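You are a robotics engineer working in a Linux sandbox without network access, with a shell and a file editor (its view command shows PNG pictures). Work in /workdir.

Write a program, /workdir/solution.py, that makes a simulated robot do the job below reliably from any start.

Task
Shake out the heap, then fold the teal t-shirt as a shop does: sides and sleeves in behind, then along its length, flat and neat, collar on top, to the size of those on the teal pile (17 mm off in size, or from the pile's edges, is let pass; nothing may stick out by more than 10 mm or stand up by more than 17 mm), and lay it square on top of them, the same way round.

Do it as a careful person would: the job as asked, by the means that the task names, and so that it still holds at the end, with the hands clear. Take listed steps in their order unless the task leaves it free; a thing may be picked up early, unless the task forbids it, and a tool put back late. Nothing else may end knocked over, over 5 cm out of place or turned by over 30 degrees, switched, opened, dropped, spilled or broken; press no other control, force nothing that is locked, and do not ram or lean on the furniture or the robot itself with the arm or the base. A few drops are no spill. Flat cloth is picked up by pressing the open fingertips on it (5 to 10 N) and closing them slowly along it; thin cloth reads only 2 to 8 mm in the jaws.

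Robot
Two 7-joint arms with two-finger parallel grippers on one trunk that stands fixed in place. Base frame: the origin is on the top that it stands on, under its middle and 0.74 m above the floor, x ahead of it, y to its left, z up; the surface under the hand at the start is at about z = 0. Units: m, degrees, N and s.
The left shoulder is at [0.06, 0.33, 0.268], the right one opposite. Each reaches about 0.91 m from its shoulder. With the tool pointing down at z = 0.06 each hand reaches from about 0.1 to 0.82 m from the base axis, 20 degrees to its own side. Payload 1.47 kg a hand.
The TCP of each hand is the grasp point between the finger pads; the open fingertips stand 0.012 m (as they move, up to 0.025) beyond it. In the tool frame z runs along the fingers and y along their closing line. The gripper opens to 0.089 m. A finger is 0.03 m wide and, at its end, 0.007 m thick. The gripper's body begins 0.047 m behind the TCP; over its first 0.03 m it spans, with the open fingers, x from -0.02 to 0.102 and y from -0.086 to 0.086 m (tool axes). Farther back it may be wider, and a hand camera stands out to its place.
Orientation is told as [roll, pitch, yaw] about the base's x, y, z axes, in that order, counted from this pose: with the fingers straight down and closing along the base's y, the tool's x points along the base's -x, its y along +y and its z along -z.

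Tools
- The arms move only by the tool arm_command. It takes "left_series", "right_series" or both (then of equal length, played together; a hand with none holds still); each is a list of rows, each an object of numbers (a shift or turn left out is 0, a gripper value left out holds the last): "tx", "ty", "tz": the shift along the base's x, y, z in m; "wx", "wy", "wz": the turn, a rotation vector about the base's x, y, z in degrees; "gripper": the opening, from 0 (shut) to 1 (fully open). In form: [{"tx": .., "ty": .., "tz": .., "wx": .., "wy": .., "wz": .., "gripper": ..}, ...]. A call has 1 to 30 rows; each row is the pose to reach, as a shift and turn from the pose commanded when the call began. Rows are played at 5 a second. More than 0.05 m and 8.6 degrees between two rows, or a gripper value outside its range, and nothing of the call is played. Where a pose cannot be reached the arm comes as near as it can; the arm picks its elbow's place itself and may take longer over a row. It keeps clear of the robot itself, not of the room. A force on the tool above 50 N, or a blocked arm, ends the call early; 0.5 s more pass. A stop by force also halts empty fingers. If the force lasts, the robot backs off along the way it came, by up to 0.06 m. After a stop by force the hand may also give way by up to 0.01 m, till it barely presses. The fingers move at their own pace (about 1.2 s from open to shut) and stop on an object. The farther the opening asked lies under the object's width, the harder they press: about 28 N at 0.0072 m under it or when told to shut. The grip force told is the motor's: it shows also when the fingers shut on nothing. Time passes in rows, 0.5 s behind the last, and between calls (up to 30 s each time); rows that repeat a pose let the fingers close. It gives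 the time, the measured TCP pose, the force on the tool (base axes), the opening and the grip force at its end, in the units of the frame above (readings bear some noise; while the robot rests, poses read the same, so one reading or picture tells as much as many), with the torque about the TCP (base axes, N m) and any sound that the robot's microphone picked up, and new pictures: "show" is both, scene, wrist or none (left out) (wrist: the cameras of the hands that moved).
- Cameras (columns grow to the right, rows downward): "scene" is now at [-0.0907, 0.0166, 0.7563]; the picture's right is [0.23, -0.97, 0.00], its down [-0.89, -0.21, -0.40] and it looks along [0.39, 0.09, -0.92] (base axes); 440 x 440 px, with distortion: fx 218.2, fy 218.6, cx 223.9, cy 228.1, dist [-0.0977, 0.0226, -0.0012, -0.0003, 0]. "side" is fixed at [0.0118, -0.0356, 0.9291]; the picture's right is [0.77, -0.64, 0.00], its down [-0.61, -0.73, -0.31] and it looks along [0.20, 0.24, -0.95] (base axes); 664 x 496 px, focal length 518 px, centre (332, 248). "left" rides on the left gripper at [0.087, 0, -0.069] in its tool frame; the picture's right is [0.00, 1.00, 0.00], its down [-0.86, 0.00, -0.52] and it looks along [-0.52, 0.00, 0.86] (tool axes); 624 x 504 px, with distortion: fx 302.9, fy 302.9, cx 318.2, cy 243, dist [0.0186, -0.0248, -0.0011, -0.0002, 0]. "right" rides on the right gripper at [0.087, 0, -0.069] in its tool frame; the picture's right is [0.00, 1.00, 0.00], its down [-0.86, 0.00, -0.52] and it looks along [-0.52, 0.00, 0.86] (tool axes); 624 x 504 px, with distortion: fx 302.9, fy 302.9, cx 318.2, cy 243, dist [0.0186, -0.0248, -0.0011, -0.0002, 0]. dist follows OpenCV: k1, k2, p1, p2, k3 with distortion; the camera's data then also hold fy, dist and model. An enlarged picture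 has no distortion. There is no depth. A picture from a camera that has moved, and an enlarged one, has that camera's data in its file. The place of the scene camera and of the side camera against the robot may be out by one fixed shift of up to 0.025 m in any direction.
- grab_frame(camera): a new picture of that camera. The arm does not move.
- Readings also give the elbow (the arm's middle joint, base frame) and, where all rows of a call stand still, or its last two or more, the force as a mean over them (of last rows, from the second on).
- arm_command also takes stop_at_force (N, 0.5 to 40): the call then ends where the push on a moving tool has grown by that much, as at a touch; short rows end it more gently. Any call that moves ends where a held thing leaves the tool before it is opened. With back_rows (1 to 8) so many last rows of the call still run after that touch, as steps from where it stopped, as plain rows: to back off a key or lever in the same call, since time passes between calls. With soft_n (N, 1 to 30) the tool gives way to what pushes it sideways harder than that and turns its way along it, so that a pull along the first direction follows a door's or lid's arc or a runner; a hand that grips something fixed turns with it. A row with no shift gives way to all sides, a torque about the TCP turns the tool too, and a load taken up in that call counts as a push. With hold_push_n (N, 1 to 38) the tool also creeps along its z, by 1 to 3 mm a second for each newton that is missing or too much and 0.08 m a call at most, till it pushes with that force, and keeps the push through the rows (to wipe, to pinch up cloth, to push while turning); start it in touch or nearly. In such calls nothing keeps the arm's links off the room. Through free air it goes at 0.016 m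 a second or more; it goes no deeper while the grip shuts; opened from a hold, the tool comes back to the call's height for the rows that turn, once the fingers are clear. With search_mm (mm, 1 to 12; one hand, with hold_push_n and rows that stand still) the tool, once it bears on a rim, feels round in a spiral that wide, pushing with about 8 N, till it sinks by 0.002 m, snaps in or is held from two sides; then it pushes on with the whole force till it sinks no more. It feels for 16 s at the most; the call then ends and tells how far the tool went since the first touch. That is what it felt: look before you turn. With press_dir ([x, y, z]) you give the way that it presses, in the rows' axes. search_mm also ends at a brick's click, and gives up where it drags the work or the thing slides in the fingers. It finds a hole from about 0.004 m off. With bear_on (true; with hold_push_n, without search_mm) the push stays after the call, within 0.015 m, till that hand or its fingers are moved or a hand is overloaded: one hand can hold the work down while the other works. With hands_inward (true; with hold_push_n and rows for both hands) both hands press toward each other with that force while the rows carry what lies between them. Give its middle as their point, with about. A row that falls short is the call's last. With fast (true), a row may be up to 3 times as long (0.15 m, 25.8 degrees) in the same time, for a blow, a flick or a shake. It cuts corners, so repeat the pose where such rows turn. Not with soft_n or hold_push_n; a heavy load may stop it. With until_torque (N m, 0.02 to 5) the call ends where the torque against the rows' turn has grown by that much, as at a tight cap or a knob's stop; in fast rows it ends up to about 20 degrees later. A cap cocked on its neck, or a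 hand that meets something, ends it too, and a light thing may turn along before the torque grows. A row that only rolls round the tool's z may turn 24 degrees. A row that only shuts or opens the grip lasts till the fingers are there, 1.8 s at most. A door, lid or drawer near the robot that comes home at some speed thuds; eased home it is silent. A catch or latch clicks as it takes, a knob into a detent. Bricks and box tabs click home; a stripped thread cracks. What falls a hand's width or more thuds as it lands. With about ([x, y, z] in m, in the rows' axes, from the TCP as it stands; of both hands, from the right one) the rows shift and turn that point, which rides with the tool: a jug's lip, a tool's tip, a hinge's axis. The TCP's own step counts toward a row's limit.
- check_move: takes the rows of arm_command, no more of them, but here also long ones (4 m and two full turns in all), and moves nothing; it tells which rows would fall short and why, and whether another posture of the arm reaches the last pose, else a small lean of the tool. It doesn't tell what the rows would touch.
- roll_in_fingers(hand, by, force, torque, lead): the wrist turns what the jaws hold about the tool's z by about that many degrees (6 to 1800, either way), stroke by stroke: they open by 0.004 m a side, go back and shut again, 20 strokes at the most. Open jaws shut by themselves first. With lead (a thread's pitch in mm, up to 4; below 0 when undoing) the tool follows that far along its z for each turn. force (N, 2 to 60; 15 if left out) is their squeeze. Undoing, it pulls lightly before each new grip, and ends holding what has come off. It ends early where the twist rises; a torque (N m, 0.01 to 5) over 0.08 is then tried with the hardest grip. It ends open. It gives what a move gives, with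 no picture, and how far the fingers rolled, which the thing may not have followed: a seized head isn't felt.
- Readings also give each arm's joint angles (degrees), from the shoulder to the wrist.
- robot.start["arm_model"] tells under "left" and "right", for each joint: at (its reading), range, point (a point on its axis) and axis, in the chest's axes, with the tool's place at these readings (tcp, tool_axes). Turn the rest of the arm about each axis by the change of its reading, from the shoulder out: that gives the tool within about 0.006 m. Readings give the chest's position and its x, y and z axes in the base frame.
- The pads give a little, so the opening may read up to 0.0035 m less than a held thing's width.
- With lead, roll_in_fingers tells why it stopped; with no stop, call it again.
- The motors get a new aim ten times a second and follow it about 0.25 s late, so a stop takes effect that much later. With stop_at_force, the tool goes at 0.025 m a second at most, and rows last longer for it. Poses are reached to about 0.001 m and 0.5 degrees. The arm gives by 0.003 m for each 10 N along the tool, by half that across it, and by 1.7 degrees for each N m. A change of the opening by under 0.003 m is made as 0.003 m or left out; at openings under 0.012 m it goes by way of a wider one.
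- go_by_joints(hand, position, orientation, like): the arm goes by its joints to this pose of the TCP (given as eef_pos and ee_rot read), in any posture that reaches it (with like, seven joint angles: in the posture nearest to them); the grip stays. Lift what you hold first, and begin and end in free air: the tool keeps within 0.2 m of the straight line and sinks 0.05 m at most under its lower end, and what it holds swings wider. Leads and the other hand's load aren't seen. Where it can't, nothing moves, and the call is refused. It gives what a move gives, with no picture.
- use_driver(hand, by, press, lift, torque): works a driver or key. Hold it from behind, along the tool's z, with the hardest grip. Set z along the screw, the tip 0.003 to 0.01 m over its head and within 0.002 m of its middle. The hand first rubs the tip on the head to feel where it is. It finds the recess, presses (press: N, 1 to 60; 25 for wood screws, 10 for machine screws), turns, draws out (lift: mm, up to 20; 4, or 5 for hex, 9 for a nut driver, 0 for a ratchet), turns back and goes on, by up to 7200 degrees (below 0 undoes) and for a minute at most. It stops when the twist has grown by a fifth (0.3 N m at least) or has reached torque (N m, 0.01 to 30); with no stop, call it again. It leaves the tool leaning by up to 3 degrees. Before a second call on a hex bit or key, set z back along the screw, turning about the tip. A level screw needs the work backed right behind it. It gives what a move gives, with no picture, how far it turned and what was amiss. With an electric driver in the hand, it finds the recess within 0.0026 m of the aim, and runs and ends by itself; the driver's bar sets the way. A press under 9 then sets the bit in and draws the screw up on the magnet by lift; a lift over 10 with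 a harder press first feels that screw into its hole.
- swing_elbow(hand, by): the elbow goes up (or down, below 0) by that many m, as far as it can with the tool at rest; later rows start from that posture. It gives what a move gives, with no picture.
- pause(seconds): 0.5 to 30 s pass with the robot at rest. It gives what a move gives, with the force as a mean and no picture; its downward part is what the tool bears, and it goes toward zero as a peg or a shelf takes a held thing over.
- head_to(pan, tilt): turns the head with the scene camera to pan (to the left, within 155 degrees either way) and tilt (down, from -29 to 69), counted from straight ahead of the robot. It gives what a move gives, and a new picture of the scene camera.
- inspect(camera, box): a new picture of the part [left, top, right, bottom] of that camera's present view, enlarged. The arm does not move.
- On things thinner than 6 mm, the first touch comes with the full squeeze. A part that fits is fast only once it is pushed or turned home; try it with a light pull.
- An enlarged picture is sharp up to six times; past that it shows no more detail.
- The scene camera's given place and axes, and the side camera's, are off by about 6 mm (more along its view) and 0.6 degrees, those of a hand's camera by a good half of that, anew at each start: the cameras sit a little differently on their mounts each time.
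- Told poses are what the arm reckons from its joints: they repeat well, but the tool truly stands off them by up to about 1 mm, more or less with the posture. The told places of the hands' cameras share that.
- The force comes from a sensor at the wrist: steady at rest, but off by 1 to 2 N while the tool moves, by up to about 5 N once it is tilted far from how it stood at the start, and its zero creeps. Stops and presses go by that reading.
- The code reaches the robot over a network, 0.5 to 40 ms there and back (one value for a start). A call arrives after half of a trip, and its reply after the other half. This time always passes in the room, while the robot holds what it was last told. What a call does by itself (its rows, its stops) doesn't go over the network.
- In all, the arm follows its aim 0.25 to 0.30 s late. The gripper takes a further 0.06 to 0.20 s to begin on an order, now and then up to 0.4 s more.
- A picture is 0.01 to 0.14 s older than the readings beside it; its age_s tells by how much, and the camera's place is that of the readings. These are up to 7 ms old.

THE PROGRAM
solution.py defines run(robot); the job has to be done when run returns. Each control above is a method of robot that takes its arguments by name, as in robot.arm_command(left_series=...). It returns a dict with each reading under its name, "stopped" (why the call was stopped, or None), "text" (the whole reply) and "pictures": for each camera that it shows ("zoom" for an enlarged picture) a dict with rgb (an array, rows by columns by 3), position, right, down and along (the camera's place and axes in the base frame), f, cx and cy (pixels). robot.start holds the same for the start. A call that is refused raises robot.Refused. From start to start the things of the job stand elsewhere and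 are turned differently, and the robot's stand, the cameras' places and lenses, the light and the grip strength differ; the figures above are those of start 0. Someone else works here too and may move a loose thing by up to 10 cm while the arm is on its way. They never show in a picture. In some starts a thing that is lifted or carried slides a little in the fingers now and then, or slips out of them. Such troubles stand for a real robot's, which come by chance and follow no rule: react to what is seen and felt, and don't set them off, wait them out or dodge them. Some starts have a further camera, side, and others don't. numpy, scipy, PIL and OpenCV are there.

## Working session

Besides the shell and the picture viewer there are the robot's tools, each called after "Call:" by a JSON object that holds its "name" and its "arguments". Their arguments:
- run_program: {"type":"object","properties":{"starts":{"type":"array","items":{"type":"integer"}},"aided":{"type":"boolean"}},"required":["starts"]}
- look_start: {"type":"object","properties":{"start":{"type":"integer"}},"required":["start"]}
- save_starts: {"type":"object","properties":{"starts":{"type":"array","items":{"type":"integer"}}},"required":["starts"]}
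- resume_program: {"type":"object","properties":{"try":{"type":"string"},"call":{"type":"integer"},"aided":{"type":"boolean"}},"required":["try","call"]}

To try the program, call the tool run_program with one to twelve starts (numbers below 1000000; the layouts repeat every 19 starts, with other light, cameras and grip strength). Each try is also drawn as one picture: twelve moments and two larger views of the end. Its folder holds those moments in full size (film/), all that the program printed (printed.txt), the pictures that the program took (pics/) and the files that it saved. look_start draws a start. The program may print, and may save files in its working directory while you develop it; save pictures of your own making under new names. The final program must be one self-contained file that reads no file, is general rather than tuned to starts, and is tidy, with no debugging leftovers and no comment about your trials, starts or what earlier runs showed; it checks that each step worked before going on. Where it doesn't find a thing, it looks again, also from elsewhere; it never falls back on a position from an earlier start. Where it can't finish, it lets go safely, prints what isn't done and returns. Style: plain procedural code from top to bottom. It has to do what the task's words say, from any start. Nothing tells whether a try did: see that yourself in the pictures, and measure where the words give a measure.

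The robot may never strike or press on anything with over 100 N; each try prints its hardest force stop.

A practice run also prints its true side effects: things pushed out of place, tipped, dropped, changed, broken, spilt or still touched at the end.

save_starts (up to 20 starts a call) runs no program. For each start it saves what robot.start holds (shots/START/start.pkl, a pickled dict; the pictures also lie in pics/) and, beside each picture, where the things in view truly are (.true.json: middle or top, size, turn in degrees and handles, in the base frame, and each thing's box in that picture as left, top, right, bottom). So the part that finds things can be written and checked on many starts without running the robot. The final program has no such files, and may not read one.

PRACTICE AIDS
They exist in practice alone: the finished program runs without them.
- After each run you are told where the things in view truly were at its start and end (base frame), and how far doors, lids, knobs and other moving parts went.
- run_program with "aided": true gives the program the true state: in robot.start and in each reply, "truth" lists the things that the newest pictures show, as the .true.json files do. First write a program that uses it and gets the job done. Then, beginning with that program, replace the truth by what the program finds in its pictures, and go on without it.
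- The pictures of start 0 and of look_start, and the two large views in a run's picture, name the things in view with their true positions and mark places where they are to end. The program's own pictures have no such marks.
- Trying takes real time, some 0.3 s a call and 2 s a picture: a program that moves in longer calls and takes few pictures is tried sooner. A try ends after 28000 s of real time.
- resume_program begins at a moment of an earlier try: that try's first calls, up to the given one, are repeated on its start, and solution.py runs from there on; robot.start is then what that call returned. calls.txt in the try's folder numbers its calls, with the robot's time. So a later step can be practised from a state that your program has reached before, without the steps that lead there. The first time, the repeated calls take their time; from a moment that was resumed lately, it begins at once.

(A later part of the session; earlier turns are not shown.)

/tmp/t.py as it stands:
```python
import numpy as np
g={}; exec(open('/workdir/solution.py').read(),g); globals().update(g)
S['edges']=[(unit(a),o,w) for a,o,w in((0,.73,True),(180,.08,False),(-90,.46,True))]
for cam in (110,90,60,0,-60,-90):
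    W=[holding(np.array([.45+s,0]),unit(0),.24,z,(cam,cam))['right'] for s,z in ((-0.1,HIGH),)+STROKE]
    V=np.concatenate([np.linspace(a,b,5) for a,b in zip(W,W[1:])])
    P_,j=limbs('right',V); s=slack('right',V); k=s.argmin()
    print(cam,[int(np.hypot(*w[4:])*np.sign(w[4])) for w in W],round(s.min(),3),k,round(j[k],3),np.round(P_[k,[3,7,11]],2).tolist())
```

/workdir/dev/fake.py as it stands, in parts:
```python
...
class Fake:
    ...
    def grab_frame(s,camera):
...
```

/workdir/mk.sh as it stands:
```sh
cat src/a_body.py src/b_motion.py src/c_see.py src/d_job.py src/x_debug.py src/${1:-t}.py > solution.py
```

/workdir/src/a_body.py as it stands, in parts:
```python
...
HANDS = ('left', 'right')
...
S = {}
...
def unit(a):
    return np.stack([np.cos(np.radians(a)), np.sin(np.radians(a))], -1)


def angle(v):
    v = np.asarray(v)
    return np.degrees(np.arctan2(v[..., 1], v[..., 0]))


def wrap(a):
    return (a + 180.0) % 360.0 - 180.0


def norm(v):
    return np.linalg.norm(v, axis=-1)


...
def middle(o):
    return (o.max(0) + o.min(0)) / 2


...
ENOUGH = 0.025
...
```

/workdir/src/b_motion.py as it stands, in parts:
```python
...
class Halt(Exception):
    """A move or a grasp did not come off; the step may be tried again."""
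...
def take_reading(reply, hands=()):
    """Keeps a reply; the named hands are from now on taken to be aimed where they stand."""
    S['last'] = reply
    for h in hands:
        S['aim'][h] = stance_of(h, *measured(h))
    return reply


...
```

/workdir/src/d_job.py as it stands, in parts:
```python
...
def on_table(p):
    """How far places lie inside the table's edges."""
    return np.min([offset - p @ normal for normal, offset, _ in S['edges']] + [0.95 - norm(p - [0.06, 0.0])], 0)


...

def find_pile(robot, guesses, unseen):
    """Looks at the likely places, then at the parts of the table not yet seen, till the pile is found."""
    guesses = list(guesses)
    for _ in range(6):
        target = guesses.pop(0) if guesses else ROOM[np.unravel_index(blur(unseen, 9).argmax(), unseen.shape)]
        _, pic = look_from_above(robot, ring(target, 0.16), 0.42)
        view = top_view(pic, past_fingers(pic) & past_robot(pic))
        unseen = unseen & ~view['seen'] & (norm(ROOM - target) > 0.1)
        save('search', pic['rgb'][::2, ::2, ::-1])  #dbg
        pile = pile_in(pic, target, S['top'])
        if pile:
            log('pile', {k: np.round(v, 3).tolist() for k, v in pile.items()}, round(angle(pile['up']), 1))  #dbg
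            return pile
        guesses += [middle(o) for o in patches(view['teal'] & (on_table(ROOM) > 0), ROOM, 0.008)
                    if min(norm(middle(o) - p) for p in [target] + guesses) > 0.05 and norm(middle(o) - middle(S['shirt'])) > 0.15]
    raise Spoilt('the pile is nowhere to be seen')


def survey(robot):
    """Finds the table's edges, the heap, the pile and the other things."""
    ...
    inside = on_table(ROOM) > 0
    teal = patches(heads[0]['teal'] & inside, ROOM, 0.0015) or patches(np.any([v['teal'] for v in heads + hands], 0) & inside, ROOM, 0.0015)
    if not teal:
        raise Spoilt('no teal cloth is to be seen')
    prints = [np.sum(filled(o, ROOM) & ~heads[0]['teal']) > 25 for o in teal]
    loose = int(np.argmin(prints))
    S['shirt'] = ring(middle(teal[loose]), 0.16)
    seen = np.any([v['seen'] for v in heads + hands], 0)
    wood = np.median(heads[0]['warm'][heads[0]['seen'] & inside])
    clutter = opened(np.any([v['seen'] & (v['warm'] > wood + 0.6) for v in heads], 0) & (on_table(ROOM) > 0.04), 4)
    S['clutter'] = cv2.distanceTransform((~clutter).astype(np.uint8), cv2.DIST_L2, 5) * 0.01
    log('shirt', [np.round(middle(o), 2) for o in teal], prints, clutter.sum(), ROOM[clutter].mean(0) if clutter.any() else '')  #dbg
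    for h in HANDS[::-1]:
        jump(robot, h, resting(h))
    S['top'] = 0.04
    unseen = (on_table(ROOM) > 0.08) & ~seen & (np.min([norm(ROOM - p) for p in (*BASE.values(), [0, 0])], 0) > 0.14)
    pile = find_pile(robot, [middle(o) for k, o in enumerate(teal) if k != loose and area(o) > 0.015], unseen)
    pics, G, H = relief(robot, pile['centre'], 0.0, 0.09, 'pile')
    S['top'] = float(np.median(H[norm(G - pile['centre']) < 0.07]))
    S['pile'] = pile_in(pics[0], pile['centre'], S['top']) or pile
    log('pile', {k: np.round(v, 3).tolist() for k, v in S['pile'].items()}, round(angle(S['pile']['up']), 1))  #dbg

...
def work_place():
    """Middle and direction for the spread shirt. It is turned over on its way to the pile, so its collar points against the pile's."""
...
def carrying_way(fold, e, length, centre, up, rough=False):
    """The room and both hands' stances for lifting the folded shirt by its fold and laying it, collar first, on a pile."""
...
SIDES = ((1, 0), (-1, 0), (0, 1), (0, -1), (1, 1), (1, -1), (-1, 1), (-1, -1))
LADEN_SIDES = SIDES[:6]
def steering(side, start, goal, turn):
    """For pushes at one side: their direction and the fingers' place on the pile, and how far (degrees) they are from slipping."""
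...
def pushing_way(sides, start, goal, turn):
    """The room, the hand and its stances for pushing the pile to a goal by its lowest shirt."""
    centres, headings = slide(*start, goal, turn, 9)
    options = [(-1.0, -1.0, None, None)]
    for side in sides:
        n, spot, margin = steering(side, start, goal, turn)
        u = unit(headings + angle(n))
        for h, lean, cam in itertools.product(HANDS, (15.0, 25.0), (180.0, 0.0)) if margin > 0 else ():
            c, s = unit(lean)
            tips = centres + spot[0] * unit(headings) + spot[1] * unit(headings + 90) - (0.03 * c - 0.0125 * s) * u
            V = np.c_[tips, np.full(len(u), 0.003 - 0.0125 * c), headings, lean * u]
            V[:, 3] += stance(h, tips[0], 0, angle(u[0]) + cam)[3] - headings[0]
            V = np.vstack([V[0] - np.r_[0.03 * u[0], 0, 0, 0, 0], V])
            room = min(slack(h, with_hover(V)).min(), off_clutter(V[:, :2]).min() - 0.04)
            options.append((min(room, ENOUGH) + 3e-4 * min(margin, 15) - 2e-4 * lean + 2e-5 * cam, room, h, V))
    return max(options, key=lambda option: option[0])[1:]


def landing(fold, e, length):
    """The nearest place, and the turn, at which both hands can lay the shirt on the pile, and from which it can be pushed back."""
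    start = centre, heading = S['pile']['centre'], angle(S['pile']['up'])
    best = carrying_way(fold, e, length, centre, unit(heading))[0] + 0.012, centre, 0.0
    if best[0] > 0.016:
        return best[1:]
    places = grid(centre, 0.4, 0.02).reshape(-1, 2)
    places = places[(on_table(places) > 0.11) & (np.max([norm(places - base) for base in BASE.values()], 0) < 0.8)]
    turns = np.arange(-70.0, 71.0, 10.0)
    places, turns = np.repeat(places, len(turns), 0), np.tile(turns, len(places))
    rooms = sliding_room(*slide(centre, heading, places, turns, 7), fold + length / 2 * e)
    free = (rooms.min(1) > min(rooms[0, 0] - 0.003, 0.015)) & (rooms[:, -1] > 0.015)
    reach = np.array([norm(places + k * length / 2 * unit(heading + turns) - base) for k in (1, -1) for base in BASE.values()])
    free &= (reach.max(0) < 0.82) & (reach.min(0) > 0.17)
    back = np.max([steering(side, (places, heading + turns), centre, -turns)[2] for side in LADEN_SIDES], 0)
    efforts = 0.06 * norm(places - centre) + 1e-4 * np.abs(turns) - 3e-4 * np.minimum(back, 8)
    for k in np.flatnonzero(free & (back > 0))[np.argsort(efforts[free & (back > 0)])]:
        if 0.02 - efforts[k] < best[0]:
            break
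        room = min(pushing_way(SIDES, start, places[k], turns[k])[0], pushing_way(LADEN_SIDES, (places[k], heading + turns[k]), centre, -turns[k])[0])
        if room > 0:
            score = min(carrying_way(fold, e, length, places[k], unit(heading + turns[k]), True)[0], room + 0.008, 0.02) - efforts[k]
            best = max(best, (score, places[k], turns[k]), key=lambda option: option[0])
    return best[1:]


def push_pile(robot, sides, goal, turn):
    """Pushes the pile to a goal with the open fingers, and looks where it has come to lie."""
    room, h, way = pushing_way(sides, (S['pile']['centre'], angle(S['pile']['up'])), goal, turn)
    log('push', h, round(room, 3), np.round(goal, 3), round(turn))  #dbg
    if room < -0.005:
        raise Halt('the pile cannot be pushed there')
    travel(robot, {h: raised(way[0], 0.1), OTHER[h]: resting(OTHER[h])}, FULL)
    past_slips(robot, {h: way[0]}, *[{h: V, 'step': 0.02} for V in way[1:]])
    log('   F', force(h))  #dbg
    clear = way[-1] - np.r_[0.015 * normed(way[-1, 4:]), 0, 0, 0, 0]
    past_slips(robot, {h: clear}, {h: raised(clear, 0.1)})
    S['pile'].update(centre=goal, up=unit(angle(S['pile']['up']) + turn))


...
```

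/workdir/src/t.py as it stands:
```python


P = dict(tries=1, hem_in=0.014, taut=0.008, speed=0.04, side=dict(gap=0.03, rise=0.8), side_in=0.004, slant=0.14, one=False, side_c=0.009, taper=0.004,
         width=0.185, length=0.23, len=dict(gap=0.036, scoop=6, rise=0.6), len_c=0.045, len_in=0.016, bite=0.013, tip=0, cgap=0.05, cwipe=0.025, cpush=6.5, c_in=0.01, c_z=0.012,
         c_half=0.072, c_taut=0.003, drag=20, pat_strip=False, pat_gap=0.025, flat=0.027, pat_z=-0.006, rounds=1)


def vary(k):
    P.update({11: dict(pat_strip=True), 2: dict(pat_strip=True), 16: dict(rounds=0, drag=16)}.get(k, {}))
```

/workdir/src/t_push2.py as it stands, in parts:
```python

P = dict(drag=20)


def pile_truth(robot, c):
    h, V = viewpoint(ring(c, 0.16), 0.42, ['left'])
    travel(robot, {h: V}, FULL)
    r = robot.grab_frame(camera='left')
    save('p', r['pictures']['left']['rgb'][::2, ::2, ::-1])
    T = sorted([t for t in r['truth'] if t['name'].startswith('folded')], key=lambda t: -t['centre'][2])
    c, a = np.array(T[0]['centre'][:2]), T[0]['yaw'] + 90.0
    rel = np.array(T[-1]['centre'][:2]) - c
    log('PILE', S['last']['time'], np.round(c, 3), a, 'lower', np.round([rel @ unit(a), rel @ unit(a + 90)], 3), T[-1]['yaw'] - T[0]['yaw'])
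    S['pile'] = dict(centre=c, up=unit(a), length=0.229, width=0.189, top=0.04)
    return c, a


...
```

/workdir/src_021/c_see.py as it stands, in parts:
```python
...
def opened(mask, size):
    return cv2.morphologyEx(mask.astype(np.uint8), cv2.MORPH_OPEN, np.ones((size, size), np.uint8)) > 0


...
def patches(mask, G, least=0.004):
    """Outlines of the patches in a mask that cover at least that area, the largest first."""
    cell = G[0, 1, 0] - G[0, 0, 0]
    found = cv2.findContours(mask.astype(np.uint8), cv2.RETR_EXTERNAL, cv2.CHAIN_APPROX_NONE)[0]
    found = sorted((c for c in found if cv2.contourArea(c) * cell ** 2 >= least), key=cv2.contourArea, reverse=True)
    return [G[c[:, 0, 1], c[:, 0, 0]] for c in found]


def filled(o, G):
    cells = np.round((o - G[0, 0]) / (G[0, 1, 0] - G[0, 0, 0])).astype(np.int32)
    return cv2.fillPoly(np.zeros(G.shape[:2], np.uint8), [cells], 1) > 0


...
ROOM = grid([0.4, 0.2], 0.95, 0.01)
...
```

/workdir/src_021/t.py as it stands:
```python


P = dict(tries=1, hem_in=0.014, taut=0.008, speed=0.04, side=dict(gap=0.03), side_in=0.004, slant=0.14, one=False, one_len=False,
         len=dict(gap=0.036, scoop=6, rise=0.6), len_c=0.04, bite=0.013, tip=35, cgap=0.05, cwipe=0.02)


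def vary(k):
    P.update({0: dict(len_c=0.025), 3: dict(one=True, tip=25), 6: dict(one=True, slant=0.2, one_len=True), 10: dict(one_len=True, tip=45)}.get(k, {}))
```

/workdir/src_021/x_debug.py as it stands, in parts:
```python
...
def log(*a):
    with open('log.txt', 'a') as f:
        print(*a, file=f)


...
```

View /tmp/a.png

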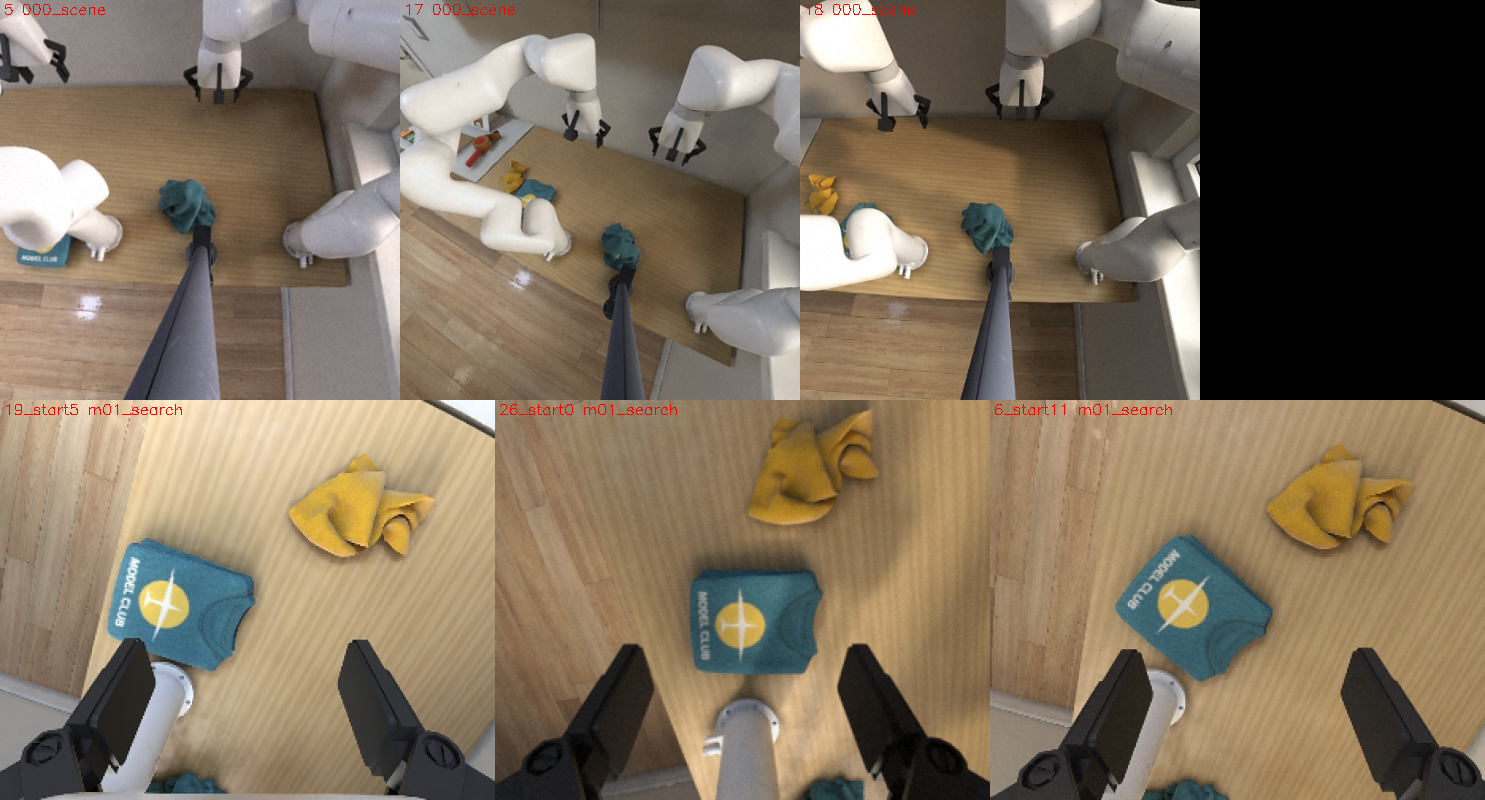

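```bash
cd /workdir && python3 - <<'EOF'
d=open('src/d_job.py').read()
old=d[d.index("    wood = np.median(heads[0]['warm']"):d.index("    for h in HANDS[::-1]:\n        jump")]
new='''    S['clutter'] = np.ones(ROOM.shape[:2])
    for view in heads:
        note_clutter(view)
    log('shirt', [np.round(middle(o), 2) for o in teal], prints)  #dbg
'''
d=d.replace(old,new)
d=d.replace('''def find_pile(robot, guesses, unseen):''','''def note_clutter(view):
    """Adds the things that a view shows on the table, apart from the teal ones, to the map of distances from them."""
    table = view['seen'] & (on_table(ROOM) > 0.04)
    teal = np.any([filled(cv2.convexHull(o.astype(np.float32))[:, 0], ROOM) for o in patches(view['teal'], ROOM, 0.001)] + [view['teal']], 0)
    if (table & ~teal).sum() > 300:
        clutter = opened(table & ~teal & (view['warm'] > np.median(view['warm'][table & ~teal]) + 0.6), 4)
        S['clutter'] = np.minimum(S['clutter'], cv2.distanceTransform((~clutter).astype(np.uint8), cv2.DIST_L2, 5) * 0.01)
        log('clutter', clutter.sum(), *((ROOM[clutter].min(0), ROOM[clutter].max(0)) if clutter.any() else ())) if clutter.any() else 0  #dbg


def find_pile(robot, guesses, unseen):''')
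d=d.replace('''        unseen = unseen & ~view['seen']''','''        note_clutter(view)
        unseen = unseen & ~view['seen']''')
open('src/d_job.py','w').write(d)
s=open('src/t_push2.py').read()
s=s[:s.index("def pile_truth")].replace("P = dict(drag=20)",open('src/t.py').read().strip())+'''def pile_truth(robot):
    T = sorted([t for t in robot.grab_frame(camera='scene')['truth'] + robot.grab_frame(camera='left')['truth'] + robot.grab_frame(camera='right')['truth'] if t['name'].startswith('folded')], key=lambda t: -t['centre'][2])
    c, a = np.array(T[0]['centre'][:2]), T[0]['yaw'] + 90.0
    rel = np.array(T[-1]['centre'][:2]) - c
    log('PILE', S['last']['time'], np.round(c, 3), a, 'lower', np.round([rel @ unit(a), rel @ unit(a + 90)], 3), T[-1]['yaw'] - T[0]['yaw'], 'seen off', np.round(S['pile']['centre'] - c, 3), round(wrap(angle(S['pile']['up']) - a), 1))


def run(robot):
    try:
        S.update(aim={}, model=robot.start['arm_model'], chest=robot.start['chest position'], edges=[], seen=None, drift=dict.fromkeys(HANDS, 0.0))
        take_reading(robot.start, HANDS)
        survey(robot)
        pile_truth(robot)
        centre, e = work_place()
        goal, turn = landing(centre - 0.015 * e, e, 0.228)
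        if norm(goal - S['pile']['centre']) > 0:
            home = dict(S['pile'])
            push_pile(robot, SIDES, goal, turn)
            S['pile'] = find_pile(robot, [goal], on_table(ROOM) > 0.08)
            pile_truth(robot)
            push_pile(robot, LADEN_SIDES, home['centre'], wrap(angle(home['up']) - angle(S['pile']['up'])))
            S['pile'] = find_pile(robot, [home['centre']], on_table(ROOM) > 0.08)
            pile_truth(robot)
    except Exception:
        log(traceback.format_exc())
'''
open('src/t_push2.py','w').write(s)
d=open('src/d_job.py').read()
d=d.replace("    if room < -0.005:\n        raise Halt('the pile cannot be pushed there')\n","    if room < -0.005:\n        raise Halt('the pile cannot be pushed there')\n    log('   ', np.round(way[1], 3).tolist(), [round(float(steering(side, (S['pile']['centre'], angle(S['pile']['up'])), goal, turn)[2])) for side in sides])  #dbg\n")
d=d.replace("for h, lean, cam in itertools.product(HANDS, (15.0, 25.0), (180.0, 0.0)) if margin > 0 else ():","for h, lean, cam in itertools.product(HANDS, (15.0, 25.0), (180.0, 0.0)) if margin > -6 else ():")
d=d.replace("options.append((min(room, ENOUGH) + 3e-4 * min(margin, 15) - 2e-4 * lean + 2e-5 * cam, room, h, V))","room = min(room, 0.002 * margin + 0.007)\n            options.append((min(room, ENOUGH) + 3e-4 * min(margin, 15) - 2e-4 * lean + 2e-5 * cam, room, h, V))")
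d=d.replace("        if room > 0:\n            score = min(carrying_way(fold, e, length, places[k]","        if room > 0.004:\n            score = min(carrying_way(fold, e, length, places[k]")
open('src/d_job.py','w').write(d)
EOF
sh mk.sh t_push2
```

```text
(no output)
```

Call:
{"name": "run_program", "arguments": {"starts": [0,5,16,17,18,7], "aided": true}}

```text
start 0: the program ran to its end; ended at 60 s after 36 calls; force stops 0; side effects: none; picture: runs/028_start0/film.png
truly, at the start (base frame, m): teal t-shirt middle [0.169, 0.057, 0.032], its own corners (two of the hem, then the upper outer ends) [[0.165, 0.136, 0.001], [0.174, 0.064, 0.001], [0.071, 0.008, 0.001], [0.246, 0.112, 0.001]], the middle of its top edge [0.147, -0.027, 0.005], 20% lying open
truly, at the end (base frame, m): teal t-shirt middle [0.169, 0.057, 0.032], its own corners (two of the hem, then the upper outer ends) [[0.165, 0.136, 0.001], [0.174, 0.064, 0.001], [0.071, 0.008, 0.001], [0.246, 0.112, 0.001]], the middle of its top edge [0.147, -0.027, 0.005], 20% lying open; folded teal t-shirt middle [0.126, 0.529, 0.031], turned -98.0 degrees; folded teal t-shirt middle [0.129, 0.525, 0.01], turned -100.0 degrees; duster middle [0.281, 0.764, 0.018], its own corners [[0.374, 0.816, 0.005], [0.371, 0.729, 0.01], [0.189, 0.758, 0.001], [0.242, 0.85, 0.001]], 25% lying open

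start 5: the program ran to its end; ended at 29 s after 16 calls; force stops 1, the hardest at 50 N; side effects: tee pile was pushed out of place; tee pile is still touched; picture: runs/028_start5/film.png
truly, at the start (base frame, m): teal t-shirt middle [0.169, 0.057, 0.032], its own corners (two of the hem, then the upper outer ends) [[0.165, 0.136, 0.001], [0.174, 0.064, 0.001], [0.071, 0.008, 0.001], [0.246, 0.112, 0.001]], the middle of its top edge [0.147, -0.027, 0.005], 20% lying open
truly, at the end (base frame, m): teal t-shirt middle [0.169, 0.057, 0.032], its own corners (two of the hem, then the upper outer ends) [[0.165, 0.136, 0.001], [0.174, 0.064, 0.001], [0.071, 0.008, 0.001], [0.246, 0.112, 0.001]], the middle of its top edge [0.147, -0.027, 0.005], 20% lying open; folded teal t-shirt middle [0.191, 0.494, 0.01], turned -102.0 degrees; folded teal t-shirt middle [0.194, 0.49, 0.031], turned -102.0 degrees; duster middle [0.281, 0.764, 0.018], its own corners [[0.374, 0.816, 0.005], [0.371, 0.729, 0.01], [0.189, 0.758, 0.001], [0.242, 0.85, 0.001]], 25% lying open

start 16: the program ran to its end; ended at 28 s after 15 calls; force stops 1, the hardest at 50 N; side effects: tee pile was pushed out of place; tee pile is still touched; picture: runs/028_start16/film.png
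truly, at the start (base frame, m): teal t-shirt middle [0.151, 0.063, 0.032], its own corners (two of the hem, then the upper outer ends) [[0.155, -0.016, 0.001], [0.146, 0.056, 0.001], [0.249, 0.112, 0.001], [0.074, 0.008, 0.001]], the middle of its top edge [0.173, 0.147, 0.005], 20% lying open; folded teal t-shirt middle [0.104, 0.534, 0.031], turned -59.0 degrees
truly, at the end (base frame, m): teal t-shirt middle [0.151, 0.063, 0.032], its own corners (two of the hem, then the upper outer ends) [[0.155, -0.016, 0.001], [0.146, 0.056, 0.001], [0.249, 0.112, 0.001], [0.074, 0.008, 0.001]], the middle of its top edge [0.173, 0.147, 0.005], 20% lying open; folded teal t-shirt middle [0.241, 0.505, 0.01], turned -81.0 degrees; folded teal t-shirt middle [0.245, 0.495, 0.031], turned -79.0 degrees; duster middle [0.281, 0.764, 0.018], its own corners [[0.375, 0.816, 0.005], [0.372, 0.729, 0.01], [0.19, 0.757, 0.001], [0.243, 0.85, 0.001]], 25% lying open

start 17: the program ran to its end; ended at 36 s after 19 calls; force stops 1, the hardest at 50 N; side effects: tee pile was pushed out of place; tee pile is still touched; picture: runs/028_start17/film.png
truly, at the start (base frame, m): teal t-shirt middle [0.151, 0.063, 0.032], its own corners (two of the hem, then the upper outer ends) [[0.155, -0.016, 0.001], [0.146, 0.056, 0.001], [0.249, 0.112, 0.001], [0.074, 0.008, 0.001]], the middle of its top edge [0.173, 0.147, 0.005], 20% lying open
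truly, at the end (base frame, m): teal t-shirt middle [0.151, 0.063, 0.032], its own corners (two of the hem, then the upper outer ends) [[0.155, -0.016, 0.001], [0.146, 0.056, 0.001], [0.249, 0.112, 0.001], [0.074, 0.008, 0.001]], the middle of its top edge [0.173, 0.147, 0.005], 20% lying open; folded teal t-shirt middle [0.33, 0.397, 0.01], turned -99.0 degrees; folded teal t-shirt middle [0.334, 0.396, 0.031], turned -98.0 degrees; duster middle [0.281, 0.764, 0.018], its own corners [[0.375, 0.816, 0.005], [0.372, 0.729, 0.01], [0.19, 0.757, 0.001], [0.243, 0.85, 0.001]], 25% lying open

start 18: the program ran to its end; ended at 31 s after 15 calls; force stops 1, the hardest at 50 N; side effects: tee pile was pushed out of place; tee pile is still touched; tee pile is still touched; picture: runs/028_start18/film.png
truly, at the start (base frame, m): teal t-shirt middle [0.169, 0.057, 0.032], its own corners (two of the hem, then the upper outer ends) [[0.165, 0.136, 0.001], [0.174, 0.064, 0.001], [0.071, 0.008, 0.001], [0.246, 0.112, 0.001]], the middle of its top edge [0.147, -0.027, 0.005], 20% lying open
truly, at the end (base frame, m): teal t-shirt middle [0.169, 0.057, 0.032], its own corners (two of the hem, then the upper outer ends) [[0.165, 0.136, 0.001], [0.174, 0.064, 0.001], [0.071, 0.008, 0.001], [0.246, 0.112, 0.001]], the middle of its top edge [0.147, -0.027, 0.005], 20% lying open; folded teal t-shirt middle [0.23, 0.513, 0.01], turned -110.0 degrees; folded teal t-shirt middle [0.249, 0.5, 0.031], turned -110.0 degrees; duster middle [0.281, 0.764, 0.018], its own corners [[0.374, 0.816, 0.005], [0.371, 0.729, 0.01], [0.189, 0.758, 0.001], [0.242, 0.85, 0.001]], 25% lying open

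start 7: the program ran to its end; ended at 22 s after 15 calls; force stops 0; side effects: none; picture: runs/028_start7/film.png
truly, at the start (base frame, m): teal t-shirt middle [0.485, 0.274, 0.032], its own corners (two of the hem, then the upper outer ends) [[0.538, 0.333, 0.001], [0.493, 0.276, 0.001], [0.381, 0.309, 0.001], [0.578, 0.259, 0.001]], the middle of its top edge [0.41, 0.231, 0.005], 20% lying open; folded teal t-shirt middle [0.219, -0.092, 0.031], turned 65.0 degrees; folded teal t-shirt middle [0.206, -0.093, 0.01], turned 62.0 degrees
truly, at the end (base frame, m): teal t-shirt middle [0.485, 0.274, 0.032], its own corners (two of the hem, then the upper outer ends) [[0.538, 0.333, 0.001], [0.493, 0.276, 0.001], [0.381, 0.309, 0.001], [0.578, 0.259, 0.001]], the middle of its top edge [0.41, 0.231, 0.005], 20% lying open; folded teal t-shirt middle [0.219, -0.092, 0.031], turned 65.0 degrees; folded teal t-shirt middle [0.206, -0.093, 0.01], turned 62.0 degrees; duster middle [-0.103, -0.129, 0.018], its own corners [[-0.205, -0.1, 0.005], [-0.142, -0.041, 0.01], [-0.033, -0.189, 0.001], [-0.136, -0.217, 0.001]], 25% lying open
```

```bash
cd /workdir && ls && wc -l src/*.py && cat mk.sh
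```

```text
__pycache__
dev
mk.sh
pics
runs
shots
solution.py
src
src_021
start0
   204 src/a_body.py
   357 src/b_motion.py
   217 src/c_see.py
   800 src/d_job.py
     9 src/t.py
    60 src/t_flap.py
    38 src/t_ik.py
    63 src/t_push.py
    36 src/t_push2.py
    81 src/x_debug.py
   229 src/x_first.py
    65 src/x_see.py
  2159 total
cat src/a_body.py src/b_motion.py src/c_see.py src/d_job.py src/x_debug.py src/${1:-t}.py > solution.py
```

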